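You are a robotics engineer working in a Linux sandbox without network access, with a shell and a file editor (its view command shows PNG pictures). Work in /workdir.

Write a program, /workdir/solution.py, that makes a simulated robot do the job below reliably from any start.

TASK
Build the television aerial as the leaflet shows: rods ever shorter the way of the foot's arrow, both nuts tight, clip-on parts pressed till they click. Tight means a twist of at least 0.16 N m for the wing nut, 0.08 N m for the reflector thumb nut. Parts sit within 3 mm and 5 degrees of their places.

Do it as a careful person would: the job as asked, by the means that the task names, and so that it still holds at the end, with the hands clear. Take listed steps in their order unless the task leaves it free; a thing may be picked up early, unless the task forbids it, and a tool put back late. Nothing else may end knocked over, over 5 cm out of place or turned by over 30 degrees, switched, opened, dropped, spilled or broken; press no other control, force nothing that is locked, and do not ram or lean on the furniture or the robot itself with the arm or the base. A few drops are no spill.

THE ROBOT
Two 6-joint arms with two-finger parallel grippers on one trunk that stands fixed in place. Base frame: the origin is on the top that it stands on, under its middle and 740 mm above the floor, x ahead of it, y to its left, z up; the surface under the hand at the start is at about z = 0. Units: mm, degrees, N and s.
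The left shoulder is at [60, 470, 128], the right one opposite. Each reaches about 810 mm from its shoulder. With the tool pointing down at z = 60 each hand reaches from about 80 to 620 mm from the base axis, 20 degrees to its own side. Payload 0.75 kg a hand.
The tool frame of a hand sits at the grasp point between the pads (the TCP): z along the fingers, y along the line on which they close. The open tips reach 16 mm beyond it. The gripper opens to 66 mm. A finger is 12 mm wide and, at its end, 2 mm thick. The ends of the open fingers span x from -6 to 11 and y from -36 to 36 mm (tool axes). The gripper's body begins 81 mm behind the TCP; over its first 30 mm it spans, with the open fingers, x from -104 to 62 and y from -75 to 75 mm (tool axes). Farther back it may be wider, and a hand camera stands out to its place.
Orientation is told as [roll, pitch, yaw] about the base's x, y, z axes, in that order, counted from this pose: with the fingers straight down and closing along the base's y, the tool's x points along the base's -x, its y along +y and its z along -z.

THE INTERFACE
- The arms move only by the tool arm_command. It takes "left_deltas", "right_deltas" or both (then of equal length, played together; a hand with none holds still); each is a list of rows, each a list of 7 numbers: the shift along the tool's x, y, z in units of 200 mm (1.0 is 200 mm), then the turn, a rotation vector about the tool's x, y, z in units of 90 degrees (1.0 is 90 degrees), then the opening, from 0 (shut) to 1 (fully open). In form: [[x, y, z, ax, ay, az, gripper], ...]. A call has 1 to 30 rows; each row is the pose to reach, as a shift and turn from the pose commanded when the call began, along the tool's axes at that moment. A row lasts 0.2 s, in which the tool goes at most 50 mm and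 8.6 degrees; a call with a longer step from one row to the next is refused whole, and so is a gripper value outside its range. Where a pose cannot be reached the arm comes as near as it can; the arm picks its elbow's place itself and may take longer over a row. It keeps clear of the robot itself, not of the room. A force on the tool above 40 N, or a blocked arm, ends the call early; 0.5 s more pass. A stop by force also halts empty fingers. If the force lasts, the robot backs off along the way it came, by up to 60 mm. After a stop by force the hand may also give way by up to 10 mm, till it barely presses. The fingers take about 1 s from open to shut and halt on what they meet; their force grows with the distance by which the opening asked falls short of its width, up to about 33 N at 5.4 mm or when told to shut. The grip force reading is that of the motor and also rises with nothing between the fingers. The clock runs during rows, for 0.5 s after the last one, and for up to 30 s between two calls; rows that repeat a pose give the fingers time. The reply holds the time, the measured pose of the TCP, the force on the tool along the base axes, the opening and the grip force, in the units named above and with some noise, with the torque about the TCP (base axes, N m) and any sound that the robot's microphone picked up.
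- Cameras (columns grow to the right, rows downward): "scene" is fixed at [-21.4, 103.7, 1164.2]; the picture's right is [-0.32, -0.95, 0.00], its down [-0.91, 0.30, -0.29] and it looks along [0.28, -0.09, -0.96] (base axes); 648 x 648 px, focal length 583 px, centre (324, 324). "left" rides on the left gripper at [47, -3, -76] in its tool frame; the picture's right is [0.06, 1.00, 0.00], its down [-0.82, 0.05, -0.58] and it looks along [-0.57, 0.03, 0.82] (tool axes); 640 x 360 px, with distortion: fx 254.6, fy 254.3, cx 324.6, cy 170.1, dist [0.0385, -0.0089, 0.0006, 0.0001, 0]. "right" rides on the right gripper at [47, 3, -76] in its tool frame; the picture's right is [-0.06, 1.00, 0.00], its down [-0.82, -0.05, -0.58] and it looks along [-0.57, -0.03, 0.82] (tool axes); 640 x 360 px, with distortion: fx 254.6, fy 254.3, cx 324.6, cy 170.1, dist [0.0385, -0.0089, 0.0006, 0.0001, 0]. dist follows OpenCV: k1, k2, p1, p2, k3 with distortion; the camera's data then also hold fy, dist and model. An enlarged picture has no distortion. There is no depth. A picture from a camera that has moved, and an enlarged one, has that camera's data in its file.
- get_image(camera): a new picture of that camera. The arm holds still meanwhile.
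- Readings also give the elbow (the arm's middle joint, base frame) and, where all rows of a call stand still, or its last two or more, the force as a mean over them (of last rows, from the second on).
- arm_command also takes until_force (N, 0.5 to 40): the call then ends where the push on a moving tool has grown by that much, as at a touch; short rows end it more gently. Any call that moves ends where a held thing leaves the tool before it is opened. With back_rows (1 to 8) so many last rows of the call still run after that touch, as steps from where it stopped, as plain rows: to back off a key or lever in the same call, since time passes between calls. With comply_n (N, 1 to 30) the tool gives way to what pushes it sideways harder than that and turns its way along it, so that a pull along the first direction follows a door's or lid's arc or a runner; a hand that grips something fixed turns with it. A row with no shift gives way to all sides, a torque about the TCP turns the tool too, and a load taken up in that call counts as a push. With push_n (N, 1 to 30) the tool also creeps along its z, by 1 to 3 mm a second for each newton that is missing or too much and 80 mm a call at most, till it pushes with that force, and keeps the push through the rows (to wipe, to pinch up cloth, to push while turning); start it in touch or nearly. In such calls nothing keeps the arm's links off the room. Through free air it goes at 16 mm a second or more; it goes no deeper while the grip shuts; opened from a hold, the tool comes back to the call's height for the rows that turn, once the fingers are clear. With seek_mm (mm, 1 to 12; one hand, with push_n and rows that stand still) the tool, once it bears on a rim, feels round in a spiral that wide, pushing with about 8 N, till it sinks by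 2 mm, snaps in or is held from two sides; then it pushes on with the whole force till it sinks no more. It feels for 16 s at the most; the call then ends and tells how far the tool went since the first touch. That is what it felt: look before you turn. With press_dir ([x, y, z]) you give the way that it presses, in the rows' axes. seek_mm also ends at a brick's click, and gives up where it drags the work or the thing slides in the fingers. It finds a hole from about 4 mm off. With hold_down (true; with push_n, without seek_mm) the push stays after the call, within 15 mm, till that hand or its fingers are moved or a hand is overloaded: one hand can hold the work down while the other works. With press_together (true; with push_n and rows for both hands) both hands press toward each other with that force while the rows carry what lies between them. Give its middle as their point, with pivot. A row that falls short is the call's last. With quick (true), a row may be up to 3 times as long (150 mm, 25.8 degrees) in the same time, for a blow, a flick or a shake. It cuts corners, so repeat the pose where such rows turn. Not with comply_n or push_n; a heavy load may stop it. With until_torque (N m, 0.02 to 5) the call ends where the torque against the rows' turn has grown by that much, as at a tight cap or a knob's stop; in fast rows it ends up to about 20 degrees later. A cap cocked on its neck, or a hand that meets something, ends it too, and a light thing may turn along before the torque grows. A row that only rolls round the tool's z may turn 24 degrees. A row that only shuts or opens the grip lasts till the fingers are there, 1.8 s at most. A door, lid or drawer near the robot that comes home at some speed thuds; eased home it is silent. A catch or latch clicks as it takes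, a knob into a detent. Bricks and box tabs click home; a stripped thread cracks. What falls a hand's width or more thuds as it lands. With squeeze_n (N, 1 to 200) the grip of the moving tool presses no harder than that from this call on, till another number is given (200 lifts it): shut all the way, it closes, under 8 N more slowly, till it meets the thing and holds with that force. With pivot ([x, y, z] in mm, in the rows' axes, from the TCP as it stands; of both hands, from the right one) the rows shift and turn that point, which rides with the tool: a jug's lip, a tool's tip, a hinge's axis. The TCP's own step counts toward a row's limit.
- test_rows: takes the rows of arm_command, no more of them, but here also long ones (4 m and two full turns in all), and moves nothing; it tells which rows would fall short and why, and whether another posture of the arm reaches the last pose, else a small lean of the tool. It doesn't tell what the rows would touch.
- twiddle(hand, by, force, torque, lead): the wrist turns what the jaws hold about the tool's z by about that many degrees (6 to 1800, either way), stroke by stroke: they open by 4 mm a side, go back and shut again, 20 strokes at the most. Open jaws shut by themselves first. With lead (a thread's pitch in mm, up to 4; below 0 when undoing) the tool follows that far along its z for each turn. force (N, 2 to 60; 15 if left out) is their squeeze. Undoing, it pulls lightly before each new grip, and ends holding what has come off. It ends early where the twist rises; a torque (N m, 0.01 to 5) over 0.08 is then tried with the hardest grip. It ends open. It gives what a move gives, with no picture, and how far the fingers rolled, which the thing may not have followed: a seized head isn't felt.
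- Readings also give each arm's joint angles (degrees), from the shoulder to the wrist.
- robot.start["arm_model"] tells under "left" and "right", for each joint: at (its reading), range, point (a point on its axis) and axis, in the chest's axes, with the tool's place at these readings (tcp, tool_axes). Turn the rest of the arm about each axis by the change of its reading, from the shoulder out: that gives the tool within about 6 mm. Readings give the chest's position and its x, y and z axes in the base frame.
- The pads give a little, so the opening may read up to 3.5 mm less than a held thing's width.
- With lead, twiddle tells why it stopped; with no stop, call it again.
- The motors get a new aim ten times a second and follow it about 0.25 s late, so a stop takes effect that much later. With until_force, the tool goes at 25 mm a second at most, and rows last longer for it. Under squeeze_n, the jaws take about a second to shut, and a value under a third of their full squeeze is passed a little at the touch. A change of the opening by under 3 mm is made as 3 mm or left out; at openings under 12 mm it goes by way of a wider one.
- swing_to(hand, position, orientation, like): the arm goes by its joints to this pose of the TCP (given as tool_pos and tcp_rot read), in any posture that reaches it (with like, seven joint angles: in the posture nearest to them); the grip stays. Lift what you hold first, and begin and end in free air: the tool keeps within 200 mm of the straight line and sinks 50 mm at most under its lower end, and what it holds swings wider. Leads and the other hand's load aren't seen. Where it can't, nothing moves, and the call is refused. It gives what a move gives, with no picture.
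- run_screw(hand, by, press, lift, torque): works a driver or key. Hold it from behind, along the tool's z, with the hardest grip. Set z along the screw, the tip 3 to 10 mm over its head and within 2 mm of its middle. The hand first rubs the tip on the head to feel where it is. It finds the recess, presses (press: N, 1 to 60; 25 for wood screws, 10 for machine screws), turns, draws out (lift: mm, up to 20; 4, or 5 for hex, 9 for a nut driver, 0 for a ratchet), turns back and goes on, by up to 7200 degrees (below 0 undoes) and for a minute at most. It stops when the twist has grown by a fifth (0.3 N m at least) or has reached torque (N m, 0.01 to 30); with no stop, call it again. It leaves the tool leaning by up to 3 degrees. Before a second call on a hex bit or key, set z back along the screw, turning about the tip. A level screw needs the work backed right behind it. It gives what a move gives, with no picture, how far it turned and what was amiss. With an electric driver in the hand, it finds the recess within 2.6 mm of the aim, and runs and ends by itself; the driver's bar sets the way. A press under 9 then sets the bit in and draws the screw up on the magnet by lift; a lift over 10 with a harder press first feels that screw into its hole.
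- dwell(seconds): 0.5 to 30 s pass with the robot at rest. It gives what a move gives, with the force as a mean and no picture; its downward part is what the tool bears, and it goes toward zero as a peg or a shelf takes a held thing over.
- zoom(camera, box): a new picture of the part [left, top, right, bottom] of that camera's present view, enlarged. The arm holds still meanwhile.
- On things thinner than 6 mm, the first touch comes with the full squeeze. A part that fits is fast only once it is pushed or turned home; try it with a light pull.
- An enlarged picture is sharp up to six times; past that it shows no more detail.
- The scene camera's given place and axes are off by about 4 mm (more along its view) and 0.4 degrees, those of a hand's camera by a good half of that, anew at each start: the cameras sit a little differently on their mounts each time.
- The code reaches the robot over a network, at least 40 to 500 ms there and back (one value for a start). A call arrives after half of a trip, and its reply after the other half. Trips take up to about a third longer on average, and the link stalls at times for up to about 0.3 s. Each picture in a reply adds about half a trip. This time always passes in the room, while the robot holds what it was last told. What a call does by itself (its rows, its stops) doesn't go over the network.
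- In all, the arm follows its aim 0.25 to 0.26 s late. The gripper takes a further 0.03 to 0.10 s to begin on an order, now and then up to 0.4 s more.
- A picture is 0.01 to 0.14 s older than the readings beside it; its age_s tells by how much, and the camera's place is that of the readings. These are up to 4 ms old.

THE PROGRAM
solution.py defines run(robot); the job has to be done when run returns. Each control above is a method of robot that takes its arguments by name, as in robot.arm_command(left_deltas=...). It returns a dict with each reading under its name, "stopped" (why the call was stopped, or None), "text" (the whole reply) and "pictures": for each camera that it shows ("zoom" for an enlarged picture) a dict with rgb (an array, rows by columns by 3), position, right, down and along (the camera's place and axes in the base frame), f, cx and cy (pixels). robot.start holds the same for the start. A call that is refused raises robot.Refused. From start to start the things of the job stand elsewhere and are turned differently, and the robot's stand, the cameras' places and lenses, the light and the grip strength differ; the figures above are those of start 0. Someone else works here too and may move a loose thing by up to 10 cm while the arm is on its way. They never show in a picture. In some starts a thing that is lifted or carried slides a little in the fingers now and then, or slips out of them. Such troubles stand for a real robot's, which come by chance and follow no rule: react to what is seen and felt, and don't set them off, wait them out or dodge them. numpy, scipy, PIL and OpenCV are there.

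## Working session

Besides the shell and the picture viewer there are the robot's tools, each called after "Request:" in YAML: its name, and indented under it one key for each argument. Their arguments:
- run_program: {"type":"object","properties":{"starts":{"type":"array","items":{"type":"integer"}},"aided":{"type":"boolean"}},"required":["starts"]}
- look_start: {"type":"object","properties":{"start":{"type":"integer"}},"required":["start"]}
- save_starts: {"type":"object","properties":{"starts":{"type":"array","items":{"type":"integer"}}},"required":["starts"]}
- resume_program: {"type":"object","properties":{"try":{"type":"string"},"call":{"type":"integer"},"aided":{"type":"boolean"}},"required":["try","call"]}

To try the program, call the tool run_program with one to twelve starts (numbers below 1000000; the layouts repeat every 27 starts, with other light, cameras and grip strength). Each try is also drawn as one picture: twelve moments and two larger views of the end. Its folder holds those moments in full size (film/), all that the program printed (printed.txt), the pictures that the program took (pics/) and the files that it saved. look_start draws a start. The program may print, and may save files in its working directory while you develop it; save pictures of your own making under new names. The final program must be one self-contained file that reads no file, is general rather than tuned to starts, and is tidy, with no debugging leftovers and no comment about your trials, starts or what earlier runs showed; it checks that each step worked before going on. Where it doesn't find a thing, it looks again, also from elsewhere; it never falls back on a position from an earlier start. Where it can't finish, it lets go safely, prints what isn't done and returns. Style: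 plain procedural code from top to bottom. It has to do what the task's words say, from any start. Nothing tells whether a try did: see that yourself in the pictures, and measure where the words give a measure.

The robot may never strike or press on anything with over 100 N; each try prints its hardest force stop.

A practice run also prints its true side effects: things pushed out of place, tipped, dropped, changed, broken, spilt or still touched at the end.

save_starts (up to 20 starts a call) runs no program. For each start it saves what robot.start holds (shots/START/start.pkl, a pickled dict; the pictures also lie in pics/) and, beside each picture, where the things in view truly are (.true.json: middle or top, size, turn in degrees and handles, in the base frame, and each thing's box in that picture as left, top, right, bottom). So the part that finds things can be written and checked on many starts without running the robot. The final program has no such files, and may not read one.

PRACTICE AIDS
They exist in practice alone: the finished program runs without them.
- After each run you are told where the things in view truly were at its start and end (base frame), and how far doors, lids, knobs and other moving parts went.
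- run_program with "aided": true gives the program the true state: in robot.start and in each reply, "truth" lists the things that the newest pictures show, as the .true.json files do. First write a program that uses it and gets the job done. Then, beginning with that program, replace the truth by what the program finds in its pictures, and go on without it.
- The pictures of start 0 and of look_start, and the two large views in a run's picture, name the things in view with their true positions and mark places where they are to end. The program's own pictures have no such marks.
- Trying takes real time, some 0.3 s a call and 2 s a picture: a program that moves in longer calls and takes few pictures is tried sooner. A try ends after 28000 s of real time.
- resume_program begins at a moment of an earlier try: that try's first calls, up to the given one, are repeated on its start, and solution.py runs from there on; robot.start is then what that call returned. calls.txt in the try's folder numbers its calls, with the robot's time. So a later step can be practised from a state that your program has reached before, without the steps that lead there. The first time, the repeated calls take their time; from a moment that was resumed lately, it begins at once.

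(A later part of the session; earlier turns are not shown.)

```bash
cd /workdir && cat src/50_arm.py src/60_look.py
```

```text
# ---------------------------------------------------------------- moving the arms
# Poses are true ones in the room; joint angles are as the motors read them.

RIG = {}
FULL_WIDTH = 66.0
STICKING = np.array([0.15, 0.55, 0.35, 0.1, 0.1, 0.15])       # degrees by which friction holds each joint back
STIFFNESS = np.array([43.0, 265.0, 227.0, 10.0, 37.0, 10.4])  # N m per radian
MODEL_SPREAD = np.array([3.0] * 6 + [0.5] * 3 + [12, 12, 2, 0.2, 0.2, 0.4] + [2, 2, 2, 0.3, 0.3, 0.3])


class Trouble(Exception):
    """A step has not worked."""


def small_pose(six):
    return pose(six[:3], cv2.Rodrigues(np.radians(six[3:]))[0])


def joint_errors(model, q):
    """What the joints truly stand at beyond their readings: a fixed part, and a droop under the arm's weight."""
    upper, fore = np.sin(np.radians(q[..., 1] + 11)), np.sin(np.radians(q[..., 1] + q[..., 2]))
    tool, none = np.sin(np.radians(q[..., 1] + q[..., 2] + q[..., 4])), np.zeros_like(upper)
    droop = [none, model[6] * (0.6 * upper + 0.4 * fore), model[7] * fore, none, model[8] * tool, none]
    return model[:6] + np.stack(droop, -1)


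def modelled_pose(hand, q, model):
    return small_pose(model[9:15]) @ links(hand, q + joint_errors(model, q))[-1] @ small_pose(model[15:])


def pose_for(hand, q):
    return ARM[hand]["trim"] @ modelled_pose(hand, q, ARM[hand]["model"])


def joints_for(hand, T):
    model = ARM[hand]["model"]
    q = posture(hand, inv(ARM[hand]["trim"] @ small_pose(model[9:15])) @ T @ inv(small_pose(model[15:])))
    return q - joint_errors(model, q - joint_errors(model, q))


def update_pose(hand):
    arm = ARM[hand]
    arm["T"] = pose_for(hand, arm["q"])
    if arm["held"]:
        WORLD[arm["held"]]["T"] = arm["T"] @ arm["grip"]


def take_readings(reply):
    RIG["reply"] = reply
    for hand, arm in ARM.items():
        arm["q"] = posture(hand, tool_pose(reply[hand + "_tool_pos"], reply[hand + "_tcp_rot"]))
        arm["width"] = reply[hand + "_grip_width"]
        arm["force"] = np.array(reply.get(hand + "_mean force", reply[hand + "_wrist_force"]))
        arm["torque"] = np.array(reply[hand + "_ft_torque"])
        update_pose(hand)
    return reply


def connect(robot):
    RIG["robot"] = robot
    for hand, arm in ARM.items():
        arm.update(model=np.zeros(len(MODEL_SPREAD)), trim=np.eye(4), held=None, opening=FULL_WIDTH, known=False,
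                   bias=np.array([0, 0.55, 0.5, 0, 0.1, 0]), way=np.zeros(6), samples=[])
    take_readings(robot.start)
    for hand, arm in ARM.items():
        arm.update(goal=arm["q"], sent=arm["q"] - arm["bias"])
        arm["mount"] = inv(arm["T"]) @ camera_pose(robot.start["pictures"][hand])
    RIG["arms at start"] = arm_bodies("left") + arm_bodies("right") + fixtures()


def play(hand, commands, **options):
    """Sends joint commands as rows of tool poses, with rows in between where a step is too long."""
    arm = ARM[hand]
    while len(commands):
        start, rows = links(hand, arm["sent"])[-1], []
        q, T = arm["sent"], start
        while len(commands) and len(rows) < 30:
            mm, degrees = gap(T, links(hand, commands[0])[-1])
            only_roll = np.allclose(q[:5], commands[0][:5])
            parts = int(max(mm / 40, degrees / (22 if only_roll else 7.5))) + 1
            q = q + (commands[0] - q) / parts
            commands = commands[1:] if parts == 1 else commands
            T = links(hand, q)[-1]
            step = inv(start) @ T
            rows.append([*(step[:3, 3] / 200), *(rotvec(step) / (np.pi / 2)), arm["opening"] / FULL_WIDTH])
            if gap(start, T)[1] > 150:
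                break
        reply = take_readings(RIG["robot"].arm_command(**{hand + "_deltas": rows}, **options))
        arm["sent"] = q
        if reply["stopped"]:
            arm.update(goal=arm["q"], sent=arm["q"] - arm["bias"], way=np.zeros(6), known=False)
            raise Trouble(f"the {hand} arm was stopped: {reply['stopped']}")


def follow(hand, postures, rest=1):
    """Leads the joints through the postures, each a little ahead by what friction holds back."""
    arm, commands = ARM[hand], []
    turned = arm["goal"]
    for q in postures:
        moved = np.abs(q - turned) > 0.1
        arm["way"], turned = np.where(moved, np.sign(q - turned), arm["way"]), np.where(moved, q, turned)
        commands.append(q - arm["bias"] + STICKING * arm["way"])
    arm["goal"] = postures[-1]
    play(hand, commands + commands[-1:] * rest)


def line_postures(hand, start, end, pace):
    mm, degrees = gap(start, end)
    count = int(max(mm, 4 * degrees) / pace) + 1
    return list(joints_for(hand, np.array([between(start, end, (i + 1) / count) for i in range(count)])))


def move(hand, T, pace=8.0, rest=1):
    """Goes to T in a straight line, at pace mm a row."""
    postures = line_postures(hand, pose_for(hand, ARM[hand]["goal"]), T, pace)
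    if joint_room(np.array(postures)).min() < -4:
        raise Trouble(f"the {hand} arm does not reach that far")
    follow(hand, postures, rest)


def settle(hand, T, across=0.45, along=1.2, point=(0, 0, 12), axis=EZ, tries=10):
    """Works the tool onto T, till the point (tool frame) is within so many mm across and along the axis."""
    arm, q = ARM[hand], joints_for(hand, T)
    if np.abs(q - arm["goal"]).max() > 0.02:
        move(hand, T, 4.0)
    for _ in range(tries):
        miss = apply(T, point) - apply(arm["T"], point)
        aside = miss - axis * (miss @ axis)
        if np.linalg.norm(aside) < across and abs(miss @ axis) < along and gap(T, arm["T"])[1] < 0.8:
            return True
        rough = abs(miss @ axis) >= along or gap(T, arm["T"])[1] >= 0.8
        error = (q if rough else joints_for(hand, shifted(arm["T"], aside))) - arm["q"]
        if np.abs(error).max() > 3:
            return False
        back = rough & (np.abs(error) > 0.15) & (np.sign(error) != arm["way"])
        arm["way"] = np.where(back, np.sign(error), arm["way"])
        arm["bias"] = np.clip(arm["bias"] - np.where(back, 0, 0.8 * error), -2, 2.5)
        follow(hand, [q])
    return False


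def set_fingers(hand, width, **options):
    arm = ARM[hand]
    arm["opening"] = float(np.clip(width, 0, FULL_WIDTH))
    play(hand, [arm["sent"]] * 2, **options)


def regain_command(hand):
    """After a stop, the pose that the arm is told to hold is unknown: tells it one anew, in free air."""
    arm = ARM[hand]
    q = arm["q"] - arm["bias"]
    T = links(hand, q)[-1]
    try:
        reply = take_readings(RIG["robot"].swing_to(hand=hand, position=T[:3, 3].tolist(), like=np.insert(q, 2, 0).tolist(),
                                                    orientation=tool_angles(T).tolist()))
    except RIG["robot"].Refused:
        return
    arm.update(goal=arm["q"], sent=q, way=np.zeros(6), known=not reply["stopped"])


def joint_line(hand, a, b, spacing):
    """Postures from a to b, so close that no part of the hand or its load goes further than spacing."""
    arm = ARM[hand]
    lever = max(110, WORLD[arm["held"]]["shape"]["radius"]) if arm["held"] else 110
    poses = links(hand, np.linspace(a, b, 5))[-1]
    length = sum(mm + lever * np.radians(degrees) for mm, degrees in map(gap, poses, poses[1:]))
    return np.linspace(a, b, int(length / spacing) + 2)[1:]


def others_arm(hand):
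    other = ARM[OTHER[hand]]
    return arm_bodies(OTHER[hand]) + ([WORLD[other["held"]]] if other["held"] else [])


def route_is_free(hand, route, margin):
    """Whether the arm and its load keep the margin all the way; near both ends less will do."""
    arm = ARM[hand]
    obstacles, other = standing() + fixtures(), others_arm(hand)
    qs = np.vstack([joint_line(hand, a, b, 14) for a, b in zip(route, route[1:])])
    poses = pose_for(hand, qs)
    for i in np.argsort(np.arange(len(qs)) * 0.618 % 1):
        T, from_end = poses[i], 14 * min(i + 1, len(qs) - 1 - i)
        room = min(margin, 1 + 0.25 * from_end)
        load = [body_at(T @ arm["grip"], WORLD[arm["held"]]["shape"])] if arm["held"] else []
        mine = finger_bodies(T, arm["width"]) + [body_at(T, PALM)] + link_bodies(hand, qs[i]) + load
        if (not hand_fits(hand, T, arm["width"], obstacles, room, room) or clearance(mine, other, 2 * room) < 2 * room
                or load and (lowest(load[0]) < room or clearance(load, obstacles + mine[3:5], room) < room)):
            return False
    return True


def raised(hand, q, rise, inward):
    """The posture with the wrist higher and nearer to the shoulder, and the tool as level as it was."""
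    T = links(hand, q)[-1]
    toward = unit((SHOULDER[hand] - T[:3, 3]) * [1, 1, 0])
    return np.clip(posture(hand, shifted(T, rise * EZ + inward * toward)), JOINT_RANGE[:, 0] + 1, JOINT_RANGE[:, 1] - 1)


def find_route(hand, start, end):
    detours = [(0, 0), (50, 0), (100, 30), (160, 70), (60, 100), (220, 140), (140, 200), (120, -70)]
    ends = [[[raised(hand, q, *detour)] if any(detour) else [] for detour in detours] for q in (start, end)]
    routes = [[start] + a + b + [end] for a, b in itertools.product(*ends)]
    routes += [[start] + a + [np.r_[a[0][:5], end[5]]] + b + [end] for a, b in zip(ends[0][1:], ends[1][1:])]
    routes += [[start] + a + [np.r_[b[0][:5], start[5]]] + b + [end] for a, b in zip(ends[0][1:], ends[1][1:])]
    routes.sort(key=lambda route: np.abs(np.diff(route, axis=0))[:, :3].sum())
    for margin in (22, 10):
        for route in routes:
            if route_is_free(hand, route, margin):
                return route
    return None


def travel(hand, T):
    """Takes the hand through free air to T; the other arm makes way if it has to."""
    arm = ARM[hand]
    if not arm["known"]:
        regain_command(hand)
    arm["trim"] = np.eye(4)
    update_pose(hand)
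    end = joints_for(hand, T)
    if np.abs(end - arm["goal"]).max() < 0.5:
        return
    route = find_route(hand, arm["goal"], end)
    if route is None and not resting(OTHER[hand]) and not ARM[OTHER[hand]]["held"] and not RIG.get("making way"):
        RIG["making way"] = True
        try:
            rest(OTHER[hand])
        finally:
            RIG["making way"] = False
        route = find_route(hand, arm["goal"], end)
    if route is None:
        raise Trouble(f"the {hand} arm has no free way")
    postures = []
    for a, b in zip(route, route[1:]):
        shares = np.linspace(0, 1, len(joint_line(hand, a, b, 24 if arm["held"] else 32)) + 3)[1:]
        postures += [a + (b - a) * (0.5 - 0.5 * np.cos(np.pi * t)) for t in shares]
    follow(hand, postures, 2)
    if np.abs(arm["q"] - end).max() > 4:
        arm.update(goal=arm["q"], sent=arm["q"] - arm["bias"], known=False)
        raise Trouble(f"the {hand} arm has not arrived")
    arm["bias"] = arm["bias"] + 0.6 * (arm["q"] - end)


def rest_posture(hand):
    return np.array([-8.0, -42.0, 122.0, 0.0, 95.0, 0.0])


def resting(hand):
    return np.abs(ARM[hand]["goal"] - rest_posture(hand)).max() < 3


def rest(hand):
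    if not resting(hand):
        travel(hand, modelled_pose(hand, rest_posture(hand), ARM[hand]["model"]))


# ---------------------------------------------------------------- taking pictures

SCENE = {}   # the fixed camera
BENCH = np.array([(x, y, z) for x in (10, 620) for y in (-700, 600) for z in (0, 60)], float)


def zoom(camera, box):
    return RIG["robot"].zoom(camera=camera, box=[round(float(edge), 1) for edge in box])["pictures"]["zoom"]


def scene_view(points=BENCH, scale=3):
    """The fixed camera's view of all the points, pieced together from enlarged pictures."""
    whole, side = RIG["robot"].start["pictures"]["scene"], 648 // scale
    centre = np.array([whole["cx"], whole["cy"]])
    pixels = project({"f": whole["f"], "centre": centre}, apply(inv(SCENE["T"]), points))
    low, high = np.clip(pixels.min(0), 0, 640).astype(int), np.clip(pixels.max(0) + 1, 8, 648).astype(int)
    hull, size = cv2.convexHull(pixels.astype(np.float32)), np.maximum(high - low, 8) * scale
    image = np.zeros((size[1], size[0], 3), np.uint8)
    for corner in itertools.product(*(np.minimum(range(a, max(b, a + 1), side), 648 - side) for a, b in zip(low, high))):
        square = np.float32(corner + side * np.array([(0, 0), (1, 0), (1, 1), (0, 1)]))
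        if cv2.intersectConvexConvex(hull, square)[0] > 0:
            tile = zoom("scene", [*corner, *square[2]])
            gain = whole["f"] * scale / tile["f"]
            shift = (centre - low) * scale - 0.5 - gain * (np.array([tile["cx"], tile["cy"]]) - 0.5)
            cv2.warpAffine(tile["rgb"], np.c_[gain * np.eye(2), np.round(shift, 2)], tuple(size.tolist()), image,
                           cv2.INTER_NEAREST, cv2.BORDER_TRANSPARENT)
    cx, cy = (centre - low) * scale
    view = make_view({"rgb": image, "f": whole["f"] * scale, "cx": cx, "cy": cy}, SCENE)
    view["blind"] = arm_bodies("left") + arm_bodies("right") + robot_stands()
    return view


def hand_camera(hand):
    arm = ARM[hand]
    return {"T": arm["T"] @ arm["mount"], "hand": hand, "q": arm["q"]}


def hand_view(camera, aim=None, size=None):
    """A hand camera's view of so many mm round the aim, or all that it sees."""
    box = [0, 0, 640, 360]
    if aim is not None:
        local = apply(inv(camera["T"]), aim)
        flat = local[:2] / max(local[2], 1)
        pixel = np.array([324.6, 170.1]) + 254.5 * flat * (1 + 0.035 * min(flat @ flat, 2))
        half = np.clip(0.5 * size * 254.5 / max(local[2], 1), 30, 180) * np.array([16 / 9, 1])
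        pixel = np.clip(pixel, half, np.array([640, 360]) - half)
        box = [*(pixel - half), *(pixel + half)]
    return dict(make_view(zoom(camera["hand"], box), camera), blind=blind_spots(camera))


def blind_spots(camera):
    """What of the robot may hide things from a hand's camera; its own fingers go with the camera."""
    arm = ARM[camera["hand"]]
    fingers = finger_bodies(inv(arm["mount"]), arm["width"])
    other = arm_bodies(OTHER[camera["hand"]])
    return ([dict(body, rides=True, halo=1.0) for body in fingers]
            + [dict(body, halo=2.0) for body in other] + robot_stands())


def viewpoints(hand, aim, distances, elevations):
    """The reachable tool poses from which the hand's camera has the aim between the open fingers."""
    arm, poses = ARM[hand], []
    ray = inv(arm["mount"] @ pose(R=rot(EX, 8)))
    for distance, elevation, azimuth in itertools.product(distances, elevations, range(0, 360, 20)):
        back = rot(EZ, azimuth) @ rot(EY, -elevation) @ EX
        T = frame(aim + distance * back, rot(EZ, azimuth) @ EY, -back)
        poses.append(T @ joint_turn(2, np.arange(0, 360, 30)) @ ray)
    poses = np.concatenate(poses)
    qs = joints_for(hand, poses)
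    cost = np.abs(qs - arm["q"]) @ [1, 1, 1, 0.5, 0.5, 0.2] + 8 * np.maximum(15 - joint_room(qs), 0) + 1.5 * np.abs(qs[:, 3])
    return [poses[i] for i in np.argsort(cost) if joint_room(qs[i]) > 3]


def in_sight(eye, points, bodies):
    free = np.ones(len(points), bool)
    for body in bodies:
        free &= ~hidden(points, eye, body, -0.3)
    return free


def go_and_look(hand, aim, distances=(270,), elevations=(70, 55)):
    """Takes the hand to where its camera sees the aim from above. Tells whether there is such a place."""
    if ARM[hand]["opening"] < FULL_WIDTH and not ARM[hand]["held"]:
        set_fingers(hand, FULL_WIDTH)
    obstacles = standing() + fixtures()
    for T in viewpoints(hand, aim, distances, elevations)[:60]:
        if (T[2, 3] > 135 and hand_fits(hand, T, FULL_WIDTH, obstacles, 30)
                and in_sight((T @ ARM[hand]["mount"])[:3, 3], np.array([aim + 30 * EZ]), fixtures()).all()):
            travel(hand, T)
            return True
    return False
```

```bash
cd /workdir && cat src/70_find.py src/75_survey.py
```

```text
# ---------------------------------------------------------------- finding things whose place is not known
# A colour is a range of log(red / green), log(blue / green) and log brightness, in the light that makes the mat MAT.

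MAT = np.array([-0.33, -0.14, 0.0], np.float32)
COLOURS = {"metal": ((-0.15, 0.05), (-0.12, 0.05), (-0.25, 2)), "grey": ((-0.08, 0.02), (-0.04, 0.04), (-0.15, 0.9)),
           "white": ((-0.08, 0.05), (-0.1, 0.03), (0.2, 2)), "black": ((-0.12, 0.05), (-0.06, 0.06), (-3, -0.35)),
           "dark": ((-0.1, 0.05), (-0.05, 0.08), (-3, -0.1)), "red": ((0.6, 2), (-0.25, 0.05), (-0.8, 0.4)),
           "orange": ((0.35, 0.8), (-1.1, -0.45), (-0.5, 0.5)), "yellow": ((0, 0.2), (-2, -0.8), (-0.35, 0.7)),
           "green": ((-1.1, -0.5), (-0.8, -0.35), (-0.7, 0.3)), "blue": ((-0.7, -0.25), (0.38, 0.9), (-0.7, 0.3)),
           "brass": ((-0.05, 0.3), (-1.1, -0.58), (-0.8, 0.3)), "board": ((-0.5, -0.3), (-0.55, -0.32), (-0.8, -0.2)),
           "mat": ((-0.4, -0.26), (-0.18, -0.1), (-0.35, 0.3)), "wood": ((0.05, 0.25), (-0.42, -0.22), (-0.5, 0.4)),
           "mixed": ((-0.5, 0.7), (-1, 0.1), (-2, 0.3))}
LABELS = {colour: i + 1 for i, colour in enumerate(COLOURS)}
LIGHT = {}   # camera -> how it shows the mat

UPRIGHT, UPTURNED, ON_SIDE, ON_END = np.eye(3), rot(EX, 180), rot(EX, 90), rot(EY, 90)
# For each part, in the order of the search: the colour and the point to look for, and the ways in which it may lie,
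# each with the turn about the vertical after which it looks the same again.
LOOKS = {"foot": ("black", (0, 0, 30), [(rot(EZ, yaw), 90) for yaw in (0, 90, 180, 270)]),
         "dipole": ("black", (0, 0, 12), [(UPRIGHT, 180), (UPTURNED, 180)]),
         "reflector": ("black", (-15, 0, 0), [(UPRIGHT, 360), (ON_END.T, 360), (rot(EY, 115), 360)]),
         "lid": ("grey", (0, 0, 0), [(UPRIGHT, 180), (UPTURNED, 180)]),
         "boom": ("metal", (0, 0, -7.5), [(UPRIGHT, 180)]),
         "mast": ("metal", (0, 0, 50), [(ON_SIDE, 360), (UPRIGHT, 180)]),
         **{colour: (colour, (0, 0, 2), [(UPRIGHT, 180), (ON_END, 360), (rot(EY, 120), 360), (UPTURNED, 180)]) for colour in RODS},
         "balun": ("board", (0, 0, 2), [(UPRIGHT, 180), (rot(EX, 120), 360), (rot(EY, 116), 360)]),
         "clamp": ("metal", (0, 0, 0), [(UPRIGHT, 180), (UPTURNED, 180), (ON_SIDE, 360), (ON_END, 360)]),
         "wing nut": ("metal", (0, 0, 7), [(ON_SIDE, 360), (UPRIGHT, 180), (UPTURNED, 180)]),
         "thumb nut": ("brass", (0, 0, 8), [(UPRIGHT, 1), (UPTURNED, 1), (ON_SIDE, 360)]),
         "cap": ("red", (0, 0, 8), [(UPRIGHT, 1), (UPTURNED, 1), (ON_SIDE, 360)])}
PLATES = ("mat", "dark", "wood")   # colours of faces on which things may lie


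def tints(image):
    red, green, blue = np.moveaxis(np.log(image + 12), -1, 0)
    return np.stack([red - green, blue - green, np.log(image.mean(-1) + 12)], -1)


def likeness(tint, colour):
    low, high = np.array(COLOURS[colour], np.float32).T
    beyond = np.maximum(np.maximum(low - tint, tint - high), 0) / np.array([0.07, 0.07, 0.18], np.float32)
    return 1 / (1 + np.sum(beyond * beyond, -1)) ** 1.5


def paint(view, bodies, skip=()):
    """A picture of the bodies in which each pixel holds the label of its colour."""
    canvas, back = np.zeros(view["size"][::-1], np.uint8), inv(view["camera"]["T"])
    for body in bodies:
        for solid in sorted(body["shape"]["solids"], key=lambda s: -s["size"]):
            corners = apply(back @ body["T"], solid["corners"])
            if corners[:, 2].max() > 20 and solid["colour"] not in skip:
                corners[:, 2] = np.maximum(corners[:, 2], 5)
                hull = cv2.convexHull(np.int32(16 * np.clip(project(view, corners), -2e4, 2e4)))
                cv2.fillConvexPoly(canvas, hull, LABELS[solid["colour"]], shift=4)
    return canvas


def light_of(view):
    """How the view shows the mat; where too little of it is in sight, as that camera last did."""
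    name, tint = view["camera"].get("hand", "scene"), tints(view["image"][::5, ::5])
    if "board" in WORLD:
        mat = paint(view, [*WORLD.values(), *blind(view)])[::5, ::5] == LABELS["mat"]
        if mat.sum() > 400:
            LIGHT[name] = np.median(tint[mat], 0)
    green = tint[..., 0] + tint[..., 1]
    return LIGHT.get(name, np.median(tint[green <= np.percentile(green, 20)], 0))


def free_pixels(level, known):
    return level["clear"] & (cv2.dilate(paint(level, known, PLATES), np.ones((3, 3))) == 0)


def level_view(view, low, high, scale, known=()):
    """The view as from the same eye looking straight down, of the bench from low to high at scale pixels a mm."""
    eye, down = view["camera"]["T"][:3, 3], UPTURNED
    out = {"camera": {"T": pose(eye, down)}, "f": scale * (eye[2] - 12), "faint": view["faint"], "scale": scale,
           "centre": scale * np.array([eye[0] - low[0], high[1] - eye[1]]),
           "size": np.int32(scale * np.subtract(high, low)[:2])}
    lenses = [np.array([[v["f"], 0, v["centre"][0]], [0, v["f"], v["centre"][1]], [0, 0, 1]]) for v in (view, out)]
    warp, size = lenses[1] @ down.T @ view["camera"]["T"][:3, :3] @ np.linalg.inv(lenses[0]), out["size"].tolist()
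    if "light" not in view:
        view["light"] = light_of(view)
        view["clear"] = cv2.erode(np.uint8((paint(view, blind(view)) == 0) & view["image"].any(2)), np.ones((9, 9)))
    out["image"] = cv2.warpPerspective(view["image"], warp, size, borderMode=cv2.BORDER_REPLICATE)
    out["clear"] = cv2.warpPerspective(view["clear"], warp, size) > 0
    out["free"] = free_pixels(out, known)
    out["tint"] = tints(out["image"]) - view["light"] + MAT
    coarse = cv2.resize(np.uint8(np.clip(128 + 80 * out["tint"], 0, 255)), None, fx=0.33 / scale, fy=0.33 / scale)
    ground = (np.float32(cv2.resize(cv2.medianBlur(coarse, 27), size)) - 128) / 80
    out["odd"] = np.minimum(np.linalg.norm((out["tint"] - ground) * np.float32([5, 5, 3]), axis=2), 1)
    return out


def support_height(points):
    """The height of the bench, a board or the foot's plate under each of the points."""
    height = np.zeros(len(points))
    for name in ("board", "tray", "foot"):
        if name in WORLD:
            plate = WORLD[name]["shape"]["solids"][0]["corners"].max(0)
            inside = np.all(np.abs(apply(inv(WORLD[name]["T"]), points)[:, :2]) < plate[:2], 1)
            height[inside] = WORLD[name]["T"][2, 3] + plate[2]
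    return height


def laid_down(T, shape, eye):
    """The pose moved along the line of sight till the shape rests on what is under it."""
    points = apply(T, shape["probes"])
    ray = eye - apply(T, shape["centre"])
    ground = support_height(points)
    rise = np.max(ground - points[:, 2]) if np.mean(ground > ground.min()) > 0.25 else ground.min() - points[:, 2].min()
    return shifted(T, ray / ray[2] * rise)


def slide(level, shape, T, reach, near=None):
    """Slides the shape over the level view by up to reach mm; gives the best score and pose.

    With near (a pixel), only what lies round that counts."""
    body, reach = body_at(T, shape), int(reach * level["scale"])
    if ("maps", id(shape)) not in level:
        wanted = {solid["colour"] for solid in shape["solids"]}
        colours = [np.where(level["free"], likeness(level["tint"], c), np.float32(0.25)) if c in wanted else None for c in COLOURS]
        level["maps", id(shape)] = np.where(level["free"], edge_maps(level, 1), np.float32(0.25)), colours
    edges, colours = level["maps", id(shape)]
    _, pixels, normals, _ = outline(level, body, most=150 if near is None else 500, border=-reach)
    labels = paint(dict(level, f=level["f"] / 2, centre=level["centre"] / 2, size=level["size"] // 2), [body])
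    inside = cv2.findNonZero(labels)
    inside = np.zeros((0, 2), int) if inside is None else inside.reshape(-1, 2)
    if near is not None:
        keep = np.flatnonzero(np.linalg.norm(pixels - near, axis=1) < 36 * level["scale"])
        pixels, normals = pixels[keep[::1 + len(keep) // 70]], normals[keep[::1 + len(keep) // 70]]
        inside = inside[np.linalg.norm(2 * inside - near, axis=1) < 36 * level["scale"]]
    if len(pixels) < 8 or not len(inside):
        return 0, T
    found = labels[inside[:, 1], inside[:, 0]]
    groups = [inside[found == label] for label in np.unique(found)]
    inside = np.vstack([g[np.linspace(0, len(g) - 1, 6 + 30 * len(g) // len(inside)).astype(int)] for g in groups])
    scores = (0.6 * slide_scores(edges, directions(normals), pixels, reach, level["size"])
              + 0.4 * slide_scores(colours, labels[inside[:, 1], inside[:, 0]] - 1, 2 * inside, reach, level["size"]))
    v, u = np.unravel_index(np.argmax(scores), scores.shape)
    mm = (level["camera"]["T"][2, 3] - middle(body)[2]) / level["f"]
    return scores[v, u], shifted(T, mm * np.array([u - reach, reach - v, 0]))


def best_slide(level, shape, poses, reach, near=None):
    return max((slide(level, shape, T, reach, near) for T in poses), key=lambda result: result[0])


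def turns_about(T, point, angles):
    return [pose(point, rot(EZ, angle)) @ pose(-point) @ T for angle in angles]


def whole_boom(level, T):
    """From a pose that lies somewhere along the boom, the one that has both ends right."""
    for _ in range(2):
        T = best_slide(level, SHAPES["boom"], [T @ pose(EX * x) for x in range(-200, 201, 20)], 11)[1]
        score, T = best_slide(level, SHAPES["boom"], turns_about(T, T[:3, 3], np.arange(-3, 4) * 0.4), 4)
    return score, T


def guesses(view, name, spot, known, reach=10):
    """The likeliest poses, with scores, of the part whose marked point shows near this spot of the bench."""
    _, anchor, rests = LOOKS[name]
    shape, eye = SHAPES[name], view["camera"]["T"][:3, 3]
    large, half = shape["radius"] > 40, (2 if name == "boom" else 1.2) * shape["radius"] + reach + 35
    level = level_view(view, spot - half, spot + half, 1.0 if large else 1.5, known)
    near, found = project(level, apply(inv(level["camera"]["T"]), spot)) if large else None, []
    for rest, period in rests:
        starts = turns_about(pose(spot - rest @ anchor, rest), spot, range(0, period, 15))
        tries = [slide(level, shape, laid_down(T, shape, eye), reach, near) for T in starts]
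        scores = np.array([score for score, _ in tries])
        peaks = np.flatnonzero((scores >= np.roll(scores, 1)) & (scores >= np.roll(scores, -1)) & (scores > 0.36))
        for score, T in (tries[i] for i in peaks[np.argsort(-scores[peaks])][:2]):
            for step in (4, 1.3) if large else (5,):
                score, T = best_slide(level, shape, turns_about(T, apply(T, anchor), np.arange(-2, 3) * step), 5)
            found.append((score, T))
    if name == "boom" and found:
        return [whole_boom(level, max(found, key=lambda f: f[0])[1])]
    if name == "mast":
        found = [best_slide(level, shape, [T @ pose(EZ * z) for z in (-30, -15, 0, 15, 30)], 8) if T[2, 2] < 0.5 else (score, T)
                 for score, T in found + [(0, T @ pose(EZ * 100, UPTURNED)) for _, T in found]]
    return found


def seeds(level, name, count):
    """The spots of the bench that stand out most in the colour and size of the part, and by how much."""
    colour, scale = LOOKS[name][0], level["scale"]
    size = np.linalg.norm(np.ptp(np.vstack([s["corners"] for s in SHAPES[name]["solids"] if s["colour"] == colour]), axis=0))
    like = cv2.GaussianBlur(likeness(level["tint"], colour) * level["odd"] * level["free"], (0, 0), 2 * scale)
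    _, patches, boxes, centres = cv2.connectedComponentsWithStats(np.uint8(like > 0.25))
    fitting = np.exp(-0.4 * np.abs(np.log(np.hypot(boxes[:, 2], boxes[:, 3]) / (scale * size)))) * (np.arange(len(boxes)) > 0)
    strength = cv2.GaussianBlur(like, (0, 0), 4.5 * scale) * np.float32(fitting)[patches]
    rows, columns = np.nonzero(patches)
    strength[rows, columns] *= 1 - 0.3 * np.tanh(np.hypot(*((columns, rows) - centres[patches[rows, columns]].T)) / (scale * size))
    strength[paint(level, [WORLD[n] for n in ("tray", "foot") if n in WORLD and n != name]) > 0] *= 0.4
    out = []
    while len(out) < count and strength.max() > 0.05:
        v, u = np.unravel_index(np.argmax(strength), strength.shape)
        out.append((strength[v, u], level["camera"]["T"][:3, 3] * [1, 1, 0] + [*((u, v) - level["centre"]) * [1, -1] / scale, 12]))
        strength[patches == patches[v, u]] *= 0.6
        cv2.circle(strength, (int(u), int(v)), int(22 * scale), 0, -1)
    return out


def rest_tie(body):
    """A loose part lies on what is under it, about as flat as it does now; at a board's edge that is less sure."""
    up, points = np.abs(body["T"][2, :3]), apply(body["T"], body["shape"]["probes"])
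    edge = np.ptp(support_height(points + 4 * np.sign(points - middle(body)))) > 1
    return tie(None, body, 6 - (2 if edge else 5) * up ** 8, 12 if edge else 4 + 6 * up)


def best_views(views, body, known):
    """The views, one a camera and three at most, that show the body best."""
    if len(views) == 1:
        return views
    worth, chosen = [], {}
    for view in views:
        local = apply(inv(view["camera"]["T"]), middle(body))
        off = np.abs(project(view, local) - view["size"] / 2) - view["size"] / 2
        near = local[2] > 20 and off.max() * local[2] < body["shape"]["radius"] * view["f"]
        points = apply(body["T"], body["shape"]["probes"][::1 + len(body["shape"]["probes"]) // 40])
        pixels = project(view, apply(inv(view["camera"]["T"]), points))
        inside = points[np.all((pixels > 0) & (pixels < view["size"]), 1) & near]
        shown = in_sight(view["camera"]["T"][:3, 3], inside, [*known, *blind(view)]).sum() if len(inside) else 0
        worth.append(shown / len(points) * min(view["f"] / np.linalg.norm(local), 3))
    for i in np.argsort(worth)[::-1]:
        if worth[i] > 0.5 * max(worth):
            chosen.setdefault(id(views[i]["camera"]), views[i])
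    return list(chosen.values())[:3]


def best_twin(views, body, known):
    """The boom either way round and on any face: the pose whose pegs, hole and stud the views bear out."""
    def evidence(T):
        twin = body_at(T, body["shape"])
        total = 0.0
        for view in views:
            index, pixels, normals, _ = outline(view, twin, known, 4000)
            small = np.abs(body["shape"]["points"][index, 1]) < 4
            small &= np.abs(body["shape"]["points"][index, 0]) < 206
            if small.any():
                offsets, strength = edges_across(view, pixels[small], normals[small], 3)
                total += np.sum((strength * np.exp(-0.5 * (offsets / 1.5) ** 2)).max(1) - 0.12)
        return total

    return max((body["T"] @ pose(-7.5 * EZ, rot(EZ, yaw) @ rot(EX, roll)) @ pose(7.5 * EZ)
                for yaw in (0, 180) for roll in (0, 90, 180, 270)), key=evidence)


def colour_score(view, name, body, known):
    """How well the colours in and round the body's outline agree with it, and which share of it is in sight."""
    low = middle(body) - 1.3 * body["shape"]["radius"] - 35
    level = level_view(view, low, 2 * middle(body) - low, 1.0 if body["shape"]["radius"] > 40 else 1.5, known)
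    labels, own = paint(level, [body]), LOOKS[name][0]
    likes = {colour: likeness(level["tint"][where], colour) for colour, label in LABELS.items()
             if (where := (labels == label) & level["free"]).any()}
    if own not in likes:
        return 0.0, 0.0
    ring = (cv2.dilate(labels, np.ones((11, 11))) > 0) & (cv2.dilate(labels, np.ones((5, 5))) == 0) & level["free"]
    spill = np.sum(likeness(level["tint"][ring], own) * level["odd"][ring]) / (1 + ring.sum())
    return (likes[own].mean() + np.concatenate([*likes.values()]).mean()) / 2 - spill, level["free"][labels > 0].mean()


def judge(views, name, T, known):
    """The part fitted to the views from this pose on, with how well its edges and colours agree with them."""
    body, eye = body_at(T, SHAPES[name], edges=0.0, colour=0.0, shown=0.0, seen=0), views[0]["camera"]["T"][:3, 3]
    body["T"] = laid_down(T, body["shape"], eye)
    views = best_views(views, body, known)
    if not views:
        return body
    fit(views, [body], [body], [rest_tie(body)], known, search=5 * (len(views) > 1), rounds=(9, 6))
    if name == "boom":
        body["T"] = best_twin(views, body, known)
    _, matches = fit(views, [body], [body], [rest_tie(body)], known, rounds=(4, 3), most=1500)
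    if len(views) == 1:
        body["T"] = laid_down(body["T"], body["shape"], eye)
    if body["seen"] > 25:
        colours, shares = np.array([colour_score(view, name, body, known) for view in views]).T
        body.update(edges=np.concatenate([m["weight"] for m in matches]).mean(), shown=shares.max(),
                    colour=np.average(colours, weights=shares + 1e-6))
    return body


def recognise(views, name, spots, known, reach=10, also=()):
    """The best fit of the part near any of the spots, each of which goes with a view; or None."""
    found = sorted((g for view, spot in spots for g in guesses(view, name, spot, known, reach)), key=lambda g: -g[0])
    poses = [*also] + [T for score, T in found[:6] if score > max(0.4, found[0][0] - 0.15)]
    bodies = [judge(views, name, T, known) for T in poses]
    for body in bodies:
        rivals = max(b["seen"] for b in bodies if np.linalg.norm(middle(b) - middle(body)) < 20 + 0.5 * b["shape"]["radius"])
        body["score"] = body["edges"] + 0.5 * body["colour"]
        body["rank"] = body["score"] + 0.2 * body["shown"] - 0.6 * (body["edges"] - 0.3) * (1 - body["seen"] / max(rivals, 1))
    return max(bodies, key=lambda body: body["rank"], default=None)


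def find_fixtures(view):
    """Finds the kit's board, the tray of leads and the leaflet, and corrects the fixed camera's pose by the board."""
    level = level_view(view, (-150, -1150), (850, 900), 0.4)
    score, T = best_slide(level, SHAPES["board"], [pose((340, 0, 0), rot(EZ, yaw)) for yaw in range(-100, -79, 2)], 330)
    board = WORLD["board"] = body_at(T, SHAPES["board"])
    fit([view], [board], [board, SCENE], [tie(None, SCENE, 5, 0.5), tie(None, board, (9, 9, 0.01), (0.01, 0.01, 2))],
        rounds=(14, 8, 4), most=600)
    if board["matched"] < 0.4:
        raise Trouble("the kit's board is not in sight")
    del view["light"]
    whole = dict(make_view(RIG["robot"].start["pictures"]["scene"], SCENE), blind=RIG["arms at start"])
    level = level_view(whole, (-150, -1150), (1250, 900), 0.4)
    for name, places in (("tray", [(580, 0, 0)]), ("leaflet", [(x, 185, 0) for x in range(-160, 161, 40)])):
        T = best_slide(level, SHAPES[name], [board["T"] @ pose(place) for place in places], 30)[1]
        body = WORLD[name] = body_at(T, SHAPES[name])
        fit([view, whole], [body], [body], [tie(None, body, (20, 20, 0.01), (0.01, 0.01, 3))], search=15)


# ---------------------------------------------------------------- the survey: what lies where, and how the arms truly stand

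REJECTED = []   # (name, place) of what looked like a part from afar, but was none


def look_for(views, names):
    """Searches the views for the parts; those found go into the world. A view tells the "area" that it shows."""
    levels = [(view, level_view(view, *view["area"], 1.0 if view["camera"] is SCENE else 0.7)) for view in views if "area" in view]
    for name in names:
        known, spots, chosen = [body for other, body in WORLD.items() if other != name], [], []
        for view, level in levels:
            spots += [(strength, view, spot) for strength, spot in seeds(dict(level, free=free_pixels(level, known)), name, 4)]
        for _, view, spot in sorted(spots, key=lambda s: -s[0]):
            if (sum(np.linalg.norm(spot - other) < 20 for _, other in chosen) < 2
                    and not any(name == other and np.linalg.norm((spot - place)[:2]) < 25 for other, place in REJECTED)):
                chosen.append((view, spot))
        for batch in (chosen[:2], chosen[2:4], chosen[4:8]):
            body = recognise(views, name, batch, known)
            if body and body["shown"] > 0.45 and body["score"] > max(0.86, WORLD.get(name, {}).get("score", 0)):
                WORLD[name] = body
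                if body["score"] > 1.05:
                    break
    if "foot" in names and "foot" in WORLD:
        T = WORLD["foot"]["T"]
        WORLD["foot"]["T"] = pose([*T[:2, 3], 8], frame(T[:3, 3], T[:3, 1], EZ)[:3, :3])


def missing():
    return [name for name in LOOKS if name not in WORLD]


def register(view, degrees):
    """Finds the pose of a hand's camera, which may be off by so many degrees, from the known things."""
    camera, bodies, results = view["camera"], standing(), []
    start = camera["T"]
    for roll in range(-degrees, degrees + 1, 2):
        camera["T"] = start @ pose(R=rot(EZ, roll))
        outlines = [outline(view, body, bodies, 60) for body in bodies]
        pixels, normals = (np.vstack([o[k] for o in outlines]) for k in (1, 2))
        if len(pixels) < 30:
            continue
        right, down = np.degrees(best_shift(view, pixels, normals, (0.03 + 0.024 * degrees) * view["f"]) / (1.15 * view["f"]))
        camera["T"] = camera["T"] @ pose(R=rot(EY, -right) @ rot(EX, down))
        fit([view], bodies, [camera], [tie(None, camera, 2 + 2 * degrees, 1 + degrees / 2)], rounds=(14, 10, 6, 3), most=80)
        results.append((sum(b["matched"] * b["seen"] for b in bodies) / (30 + sum(b["seen"] for b in bodies)), camera["T"]))
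    share, camera["T"] = max(results, key=lambda result: result[0], default=(0, start))
    return share > 0.45


def mount_from(view):
    """Where the camera sits on its hand, going by the fingertips in its view."""
    arm, camera = ARM[view["camera"]["hand"]], view["camera"]
    tool = {"T": camera["T"] @ inv(arm["mount"])}
    tips = finger_bodies(tool["T"], arm["width"], FINGERTIPS)
    ties = [tie(None, tool, 3, 0.3)] + [tie(tool, tip, (0.01, 0.05, 0.01), 0.01) for tip in tips]
    fit([dict(view, blind=())], tips, [tool] + tips, ties, rounds=(22, 12, 6, 3))
    return inv(tool["T"]) @ camera["T"]


def fit_model(hand):
    """Fits the arm's errors to the camera poses that have been measured."""
    arm = ARM[hand]
    qs = np.array([camera["q"] for camera in arm["samples"]])
    seen = np.array([inv(camera["T"]) for camera in arm["samples"]])
    slack = np.diag([0.7] * 3 + [np.radians(0.12)] * 3) ** 2
    weights = np.array([np.linalg.inv(np.linalg.cholesky(camera["doubt"] + slack)) for camera in arm["samples"]])

    def misfit(scaled):
        errors = seen @ modelled_pose(hand, qs, scaled * MODEL_SPREAD) @ arm["mount"]
        errors = np.hstack([errors[:, :3, 3], Rotation.from_matrix(errors[:, :3, :3]).as_rotvec()])
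        return np.r_[np.einsum("nij,nj->ni", weights, errors).ravel(), scaled]

    arm["model"] = least_squares(misfit, arm["model"] / MODEL_SPREAD, loss="soft_l1", f_scale=2.0).x * MODEL_SPREAD
    update_pose(hand)


def adjust_all(views):
    """Fits all cameras and all things to all the views at once, and the arms to the cameras."""
    cameras = list({id(view["camera"]): view["camera"] for view in views if view["camera"] is not SCENE}.values())
    bodies = standing()
    ties = [tie(None, camera, 8, 2) for camera in cameras] + [tie(None, SCENE, 5, 0.5)]
    for name, body in WORLD.items():
        flat = {"board": (0.01, 0.01), "tray": (3, 1), "leaflet": (5, 1), "foot": (3, 1)}.get(name)
        ties.append(tie(None, body, (flat[0], flat[0], 0.02), (0.02, 0.02, flat[1])) if flat else rest_tie(body))
    information, _ = fit(views, bodies, cameras + [SCENE] + bodies, ties, rounds=(7, 3), most=150)
    doubts = np.linalg.inv(information)
    for i, camera in enumerate(cameras):
        camera["doubt"] = doubts[6 * i:6 * i + 6, 6 * i:6 * i + 6]
    for hand in {camera["hand"] for camera in cameras}:
        fit_model(hand)


def complete(views):
    """Brings all views into agreement, drops what they do not bear out and looks for what is missing."""
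    adjust_all(views)
    for name in LOOKS:
        if name in WORLD and WORLD[name]["matched"] < 0.62:
            del WORLD[name]
    if missing():
        look_for(views, missing())
    adjust_all(views)


def learn_from(view):
    """Uses a hand's wide view to know the arm better. Tells whether it was of use."""
    camera = view["camera"]
    arm = ARM[camera["hand"]]
    if not (len(arm["samples"]) > 1 and register(view, 2) or register(view, 4 if len(arm["samples"]) > 2 else 8)):
        return False
    camera["doubt"] = np.diag([1.5] * 3 + [np.radians(0.3)] * 3) ** 2
    arm["samples"].append(camera)
    fit_model(camera["hand"])
    return True


def scan_aims(hand):
    """Spots spread over the hand's half of the bench, first those with most known things round them."""
    board, s = WORLD["board"]["T"][:3, 3], -SIDE[hand]
    aims = [np.array([x, y, 10.0]) for x, y in ((board[0] + 25, board[1] + 70 * s), (board[0] + 50, board[1] + 300 * s),
                                                (board[0] + 40, board[1] + 430 * s), (190, 300 * s), (200, 60 * s))]
    return sorted(aims, key=lambda aim: -min(3, sum(np.linalg.norm(middle(b) - aim) < 170 for b in standing("board"))))


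def survey():
    """Finds the things on the bench and calibrates both arms."""
    SCENE["T"] = camera_pose(RIG["robot"].start["pictures"]["scene"])
    for hand in HANDS:
        rest(hand)
    views = [dict(scene_view(), area=(BENCH.min(0), BENCH.max(0)))]
    find_fixtures(views[0])
    look_for(views, missing())
    for hand in HANDS:
        mounts = []
        for aim in scan_aims(hand):
            if go_and_look(hand, aim):
                camera = hand_camera(hand)
                wide, close = hand_view(camera), dict(hand_view(camera, aim, 260), area=(aim - 230, aim + 230))
                mounts.append(mount_from(close))
                ARM[hand]["mount"] = mounts[np.argmin([sum(gap(a, b)[0] for b in mounts) for a in mounts])]
                wide["blind"] = close["blind"] = blind_spots(camera)
                if learn_from(wide):
                    views += [wide, close]
        rest(hand)
        if len(ARM[hand]["samples"]) < 3:
            raise Trouble(f"the {hand} camera does not see enough of the bench")
    complete(views)
```

```bash
cd /workdir && cat tools/build.py tools/dev.py tools/mock.py tools/survey.py tools/sheet.py exp/collect.py; cat /tmp/a.py; ls runs
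```

```text
"""build.py [extra.py ...]: concatenates src/*.py (dims baked in) and the extra files into solution.py"""
import sys,glob,re,json
D=json.load(open('/workdir/dims.json'))
def bake(m):
    v=round(float(D.get(m.group(1),m.group(2))),1); return str(int(v)) if v==int(v) else str(v)
s=''.join(open(f).read() for f in sorted(glob.glob('/workdir/src/*.py'))+sys.argv[1:])
s=re.sub(r"P\('(\w+)', *(-?[\d.]+)\)",bake,s)
compile(s,'solution.py','exec'); open('/workdir/solution.py','w').write(s); print(len(s.splitlines()),'lines')
import sys,os,json,pickle,glob,time
sys.path.insert(0,'/workdir/tools')
from sheet import sheet
DIMS=json.load(open('/workdir/dims.json')) if os.path.exists('/workdir/dims.json') else {}
USED={}
def P(name,v):
    v=DIMS.get(name,v); USED[name]=v; return v
for _f in sorted(glob.glob('/workdir/src/*.py')): exec(compile(open(_f).read(),_f,'exec'))
np.set_printoptions(precision=2,suppress=True,linewidth=200)
def draw(view,bodies,others=(),gamma=0.7,most=1500):
    im=(255*(np.clip(view['image'][...,::-1],0,255)/255.)**gamma).astype(np.uint8).copy()
    for b in bodies:
        i,px,n,d=outline(view,b,list(bodies)+list(others),most)
        for u,v in np.round(px).astype(int): im[v,u]=(255,0,255)
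    return im
from dev import *
class Mock:
    """A robot that goes where it is told; pictures are blank."""
    class Refused(Exception): pass
    def __init__(s,n):
        s.start=pickle.load(open(f'/workdir/shots/{n}/start.pkl','rb')); s.n=0; s.rows=0
        s.T={h:tool_pose(s.start[h+'_tool_pos'],s.start[h+'_tcp_rot']) for h in HANDS}; s.w={h:66. for h in HANDS}
    def reply(s):
        r={'stopped':None,'text':'','pictures':{}}; s.n+=1
        for h in HANDS:
            T=links(h,posture(h,s.T[h])+[0,.55,.5,0,.1,0])[-1]
            r.update({h+'_tool_pos':T[:3,3],h+'_tcp_rot':tool_angles(T),h+'_grip_width':s.w[h],h+'_wrist_force':[0,0,0],h+'_ft_torque':[0,0,0]})
        return r
    def swing_to(s,hand,position,orientation,like): s.T[hand]=tool_pose(position,orientation); return s.reply()
    def arm_command(s,**k):
        for h in HANDS:
            T0=s.T[h]
            for r in k.get(h+'_deltas',[]):
                T=T0@pose(np.array(r[:3])*200,cv2.Rodrigues(np.array(r[3:6])*np.pi/2)[0]); g=gap(T,s.T[h]); s.rows+=1
                assert g[0]<=50 and (g[1]<=8.6 or g[0]<.01 and g[1]<24),g
                s.T[h]=T; s.w[h]=66*r[6]
        return s.reply()
    def zoom(s,camera,box):
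        p=dict(s.start['pictures'][camera]); H,W=p['rgb'].shape[:2]; k=W/(box[2]-box[0])
        p.update(rgb=cv2.warpAffine(p['rgb'],np.array([[k,0,(.5-box[0])*k-.5],[0,k,(.5-box[1])*k-.5]]),(W,H)),f=p['f']*k,cx=(p['cx']-box[0])*k,cy=(p['cy']-box[1])*k)
        return {'pictures':{'zoom':p}}
from dev import *
import dev
NAMES={'aerial boom':'boom','boom clamp':'clamp','reflector grid':'reflector','balun board':'balun','aerial mast':'mast','wing nut':'wing nut','reflector thumb nut':'thumb nut','dipole loop':'dipole','grey dipole lid':'lid','red dust cap':'cap',**{c+' aerial rod':c for c in RODS}}
def truth(n):
    return {NAMES.get(t['name'],t['name']):t for c in('left','right','scene') for t in json.load(open(f'/workdir/shots/{n%27}/pics/000_{c}.true.json'))['things']}
class Fake:
    def __init__(s,n): s.start=pickle.load(open(f'/workdir/shots/{n}/start.pkl','rb'))
def unslim(s,hand=None):
    for h in HANDS: ARM[h].update(q=s['arms'][h]['q'],width=s['arms'][h]['width']); update_pose(h)
    cam=SCENE if hand is None else hand_camera(hand)
    v=dict(camera=cam,f=s['f'],centre=s['centre'],image=np.float32(s['image']),size=np.array(s['image'].shape[1::-1]),faint=s['faint'])
    if hand is None: SCENE['T']=s['T'].copy(); v['blind']=arm_bodies('left')+arm_bodies('right')+robot_stands()
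    else: v['blind']=blind_spots(cam)
    return v
def load(n):
    WORLD.clear(); LIGHT.clear(); connect(Fake(n)); return pickle.load(open(sorted(glob.glob(f'/workdir/runs/*_start{n}/survey.pkl'))[-1],'rb'))
def report(name,b,t):
    if t is None: return f'{name:10s} no truth'
    R=b['T'][:3,:3]; tilt=np.degrees(np.arccos(np.clip(R[2,2],-1,1))); yaw=np.degrees(np.arctan2(R[1,0],R[0,0]))
    return f"{name:10s} d={middle(b)-t['centre']} tilt {tilt:.0f}/{t['tilt']} yaw {yaw:.0f}/{t['yaw']:.0f}"
def board_y(n):
    t=truth(n); return round((t['dipole']['centre'][1]-350)/100)*100+30
def gauge(n): return pose((340,board_y(n),0),rot(EZ,-90))@inv(WORLD['board']['T'])
def wrong(n,name,b,tol=4):
    t=truth(n).get(name)
    if t is None: return False
    T=gauge(n)@b['T']; tilt=np.degrees(np.arccos(np.clip(T[2,2],-1,1))); yaw=np.degrees(np.arctan2(T[1,0],T[0,0]))
    return np.linalg.norm(apply(T,b['shape']['centre'])-t['centre'])>tol or abs(tilt-t['tilt'])>12 or name in('boom','reflector') and abs((yaw-t['yaw']+180)%360-180)>10
def tell(n,name,b): return report(name,dict(b,T=gauge(n)@b['T']),truth(n).get(name))+' | s%.2f e%.2f c%.2f sh%.2f'%tuple(b.get(k,0) for k in('score','edges','colour','shown'))
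import sys,os,cv2,numpy as np
def sheet(files,out,cols=3,w=640):
    ims=[]
    for f in files:
        im=cv2.imread(f) if isinstance(f,str) else f
        im=cv2.resize(im,(w,int(im.shape[0]*w/im.shape[1])),interpolation=cv2.INTER_AREA)
        if isinstance(f,str): cv2.putText(im,os.path.basename(f)[:-4],(3,14),0,0.5,(0,255,255),1)
        ims.append(im)
    rows=[]
    for i in range(0,len(ims),cols):
        r=ims[i:i+cols]; h=max(x.shape[0] for x in r)
        R=np.zeros((h,w*cols,3),np.uint8)
        for j,x in enumerate(r): R[:x.shape[0],j*w:(j+1)*w]=x
        rows.append(R)
    cv2.imwrite(out,np.vstack(rows))
if __name__=='__main__':
    sheet(sys.argv[3:],'/workdir/pics/m.png',int(sys.argv[1]),int(sys.argv[2]))

import pickle,time,traceback,resource
def slim(v):
    return dict(image=np.uint8(np.clip(v['image']+.5,0,255)),f=v['f'],centre=v['centre'],faint=v['faint'],T=v['camera']['T'],arms={h:{k:ARM[h][k] for k in('q','width','T','mount')} for h in HANDS})
D={'views':[]}
_sv,_hv=scene_view,hand_view
def scene_view():
    v=_sv(); D['scene']=slim(v); return v
def hand_view(c,aim=None,size=None):
    v=_hv(c,aim,size); D['views'].append((c['hand'],aim,slim(v))); return v
def run(robot):
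    t=time.time(); connect(robot)
    try: survey()
    except Exception: traceback.print_exc()
    print(missing(),len(D['views']),round(time.time()-t),round(time.process_time()),resource.getrusage(0).ru_maxrss//1000)
    pickle.dump(D,open('survey.pkl','wb'))
import sys; sys.path.insert(0,'/workdir/tools')
from survey import *
for n in map(int,sys.argv[1:]):
    D=load(n); v=dict(unslim(D['scene']),area=(BENCH.min(0),BENCH.max(0))); tr=truth(n); t0=time.time(); views=[v]
    find_fixtures(v); look_for(views,missing()); print('---',n,'missing',missing(),'wrong',[k for k,b in WORLD.items() if wrong(n,k,b,7)],round(time.time()-t0))
    for hand in HANDS:
        mounts=[]; V=[x for x in D['views'] if x[0]==hand]
        for (_,_,w),(_,aim,s) in zip(V[::2],V[1::2]):
            wide=unslim(w,hand); cam=wide['camera']; close=dict(unslim(s,hand),camera=cam,area=(aim-230,aim+230)); mounts.append(mount_from(close)); T0=cam['T']
            ARM[hand]["mount"] = mounts[np.argmin([sum(gap(a, b)[0] for b in mounts) for a in mounts])]
            wide['blind']=close['blind']=blind_spots(cam); ok=learn_from(wide)
            if ok: views+=[wide,close]
            print('%s %.0f/%.1f'%(ok,*gap(T0,cam['T'])),end=' ')
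        print(round(time.time()-t0))
    complete(views)
    for h in HANDS:
        a=ARM[h]; E=[(modelled_pose(h,c['q'],a['model']),c['T']@inv(a['mount'])) for c in a['samples']]
        print(h,a['model'][:15].round(1),np.array([gap(*e) for e in E]).T.round(1).tolist())
    print('foot',(gauge(n)@WORLD['foot']['T'])[:3,3] if 'foot' in WORLD else None,'missing',missing(),round(time.time()-t0))
    for name,b in WORLD.items():
        if name in LOOKS and (wrong(n,name,b,2) or b['score']<1): print('  ',tell(n,name,b))
    pickle.dump(({k:b['T'] for k,b in WORLD.items()},{h:{k:ARM[h][k] for k in('model','mount')} for h in HANDS},SCENE['T'],[v['camera']['T'] for v in views]),open(f'/tmp/world{n}.pkl','wb'))
002_start1
003_start1
004_start0
004_start1
004_start2
004_start3
005_start1
006_start1
007_start1
007_start2
008_start1
009_start1
010_start9
011_start11
011_start14
011_start16
011_start2
011_start5
011_start9
012_start11
012_start14
012_start16
012_start2
012_start7
012_start9
```

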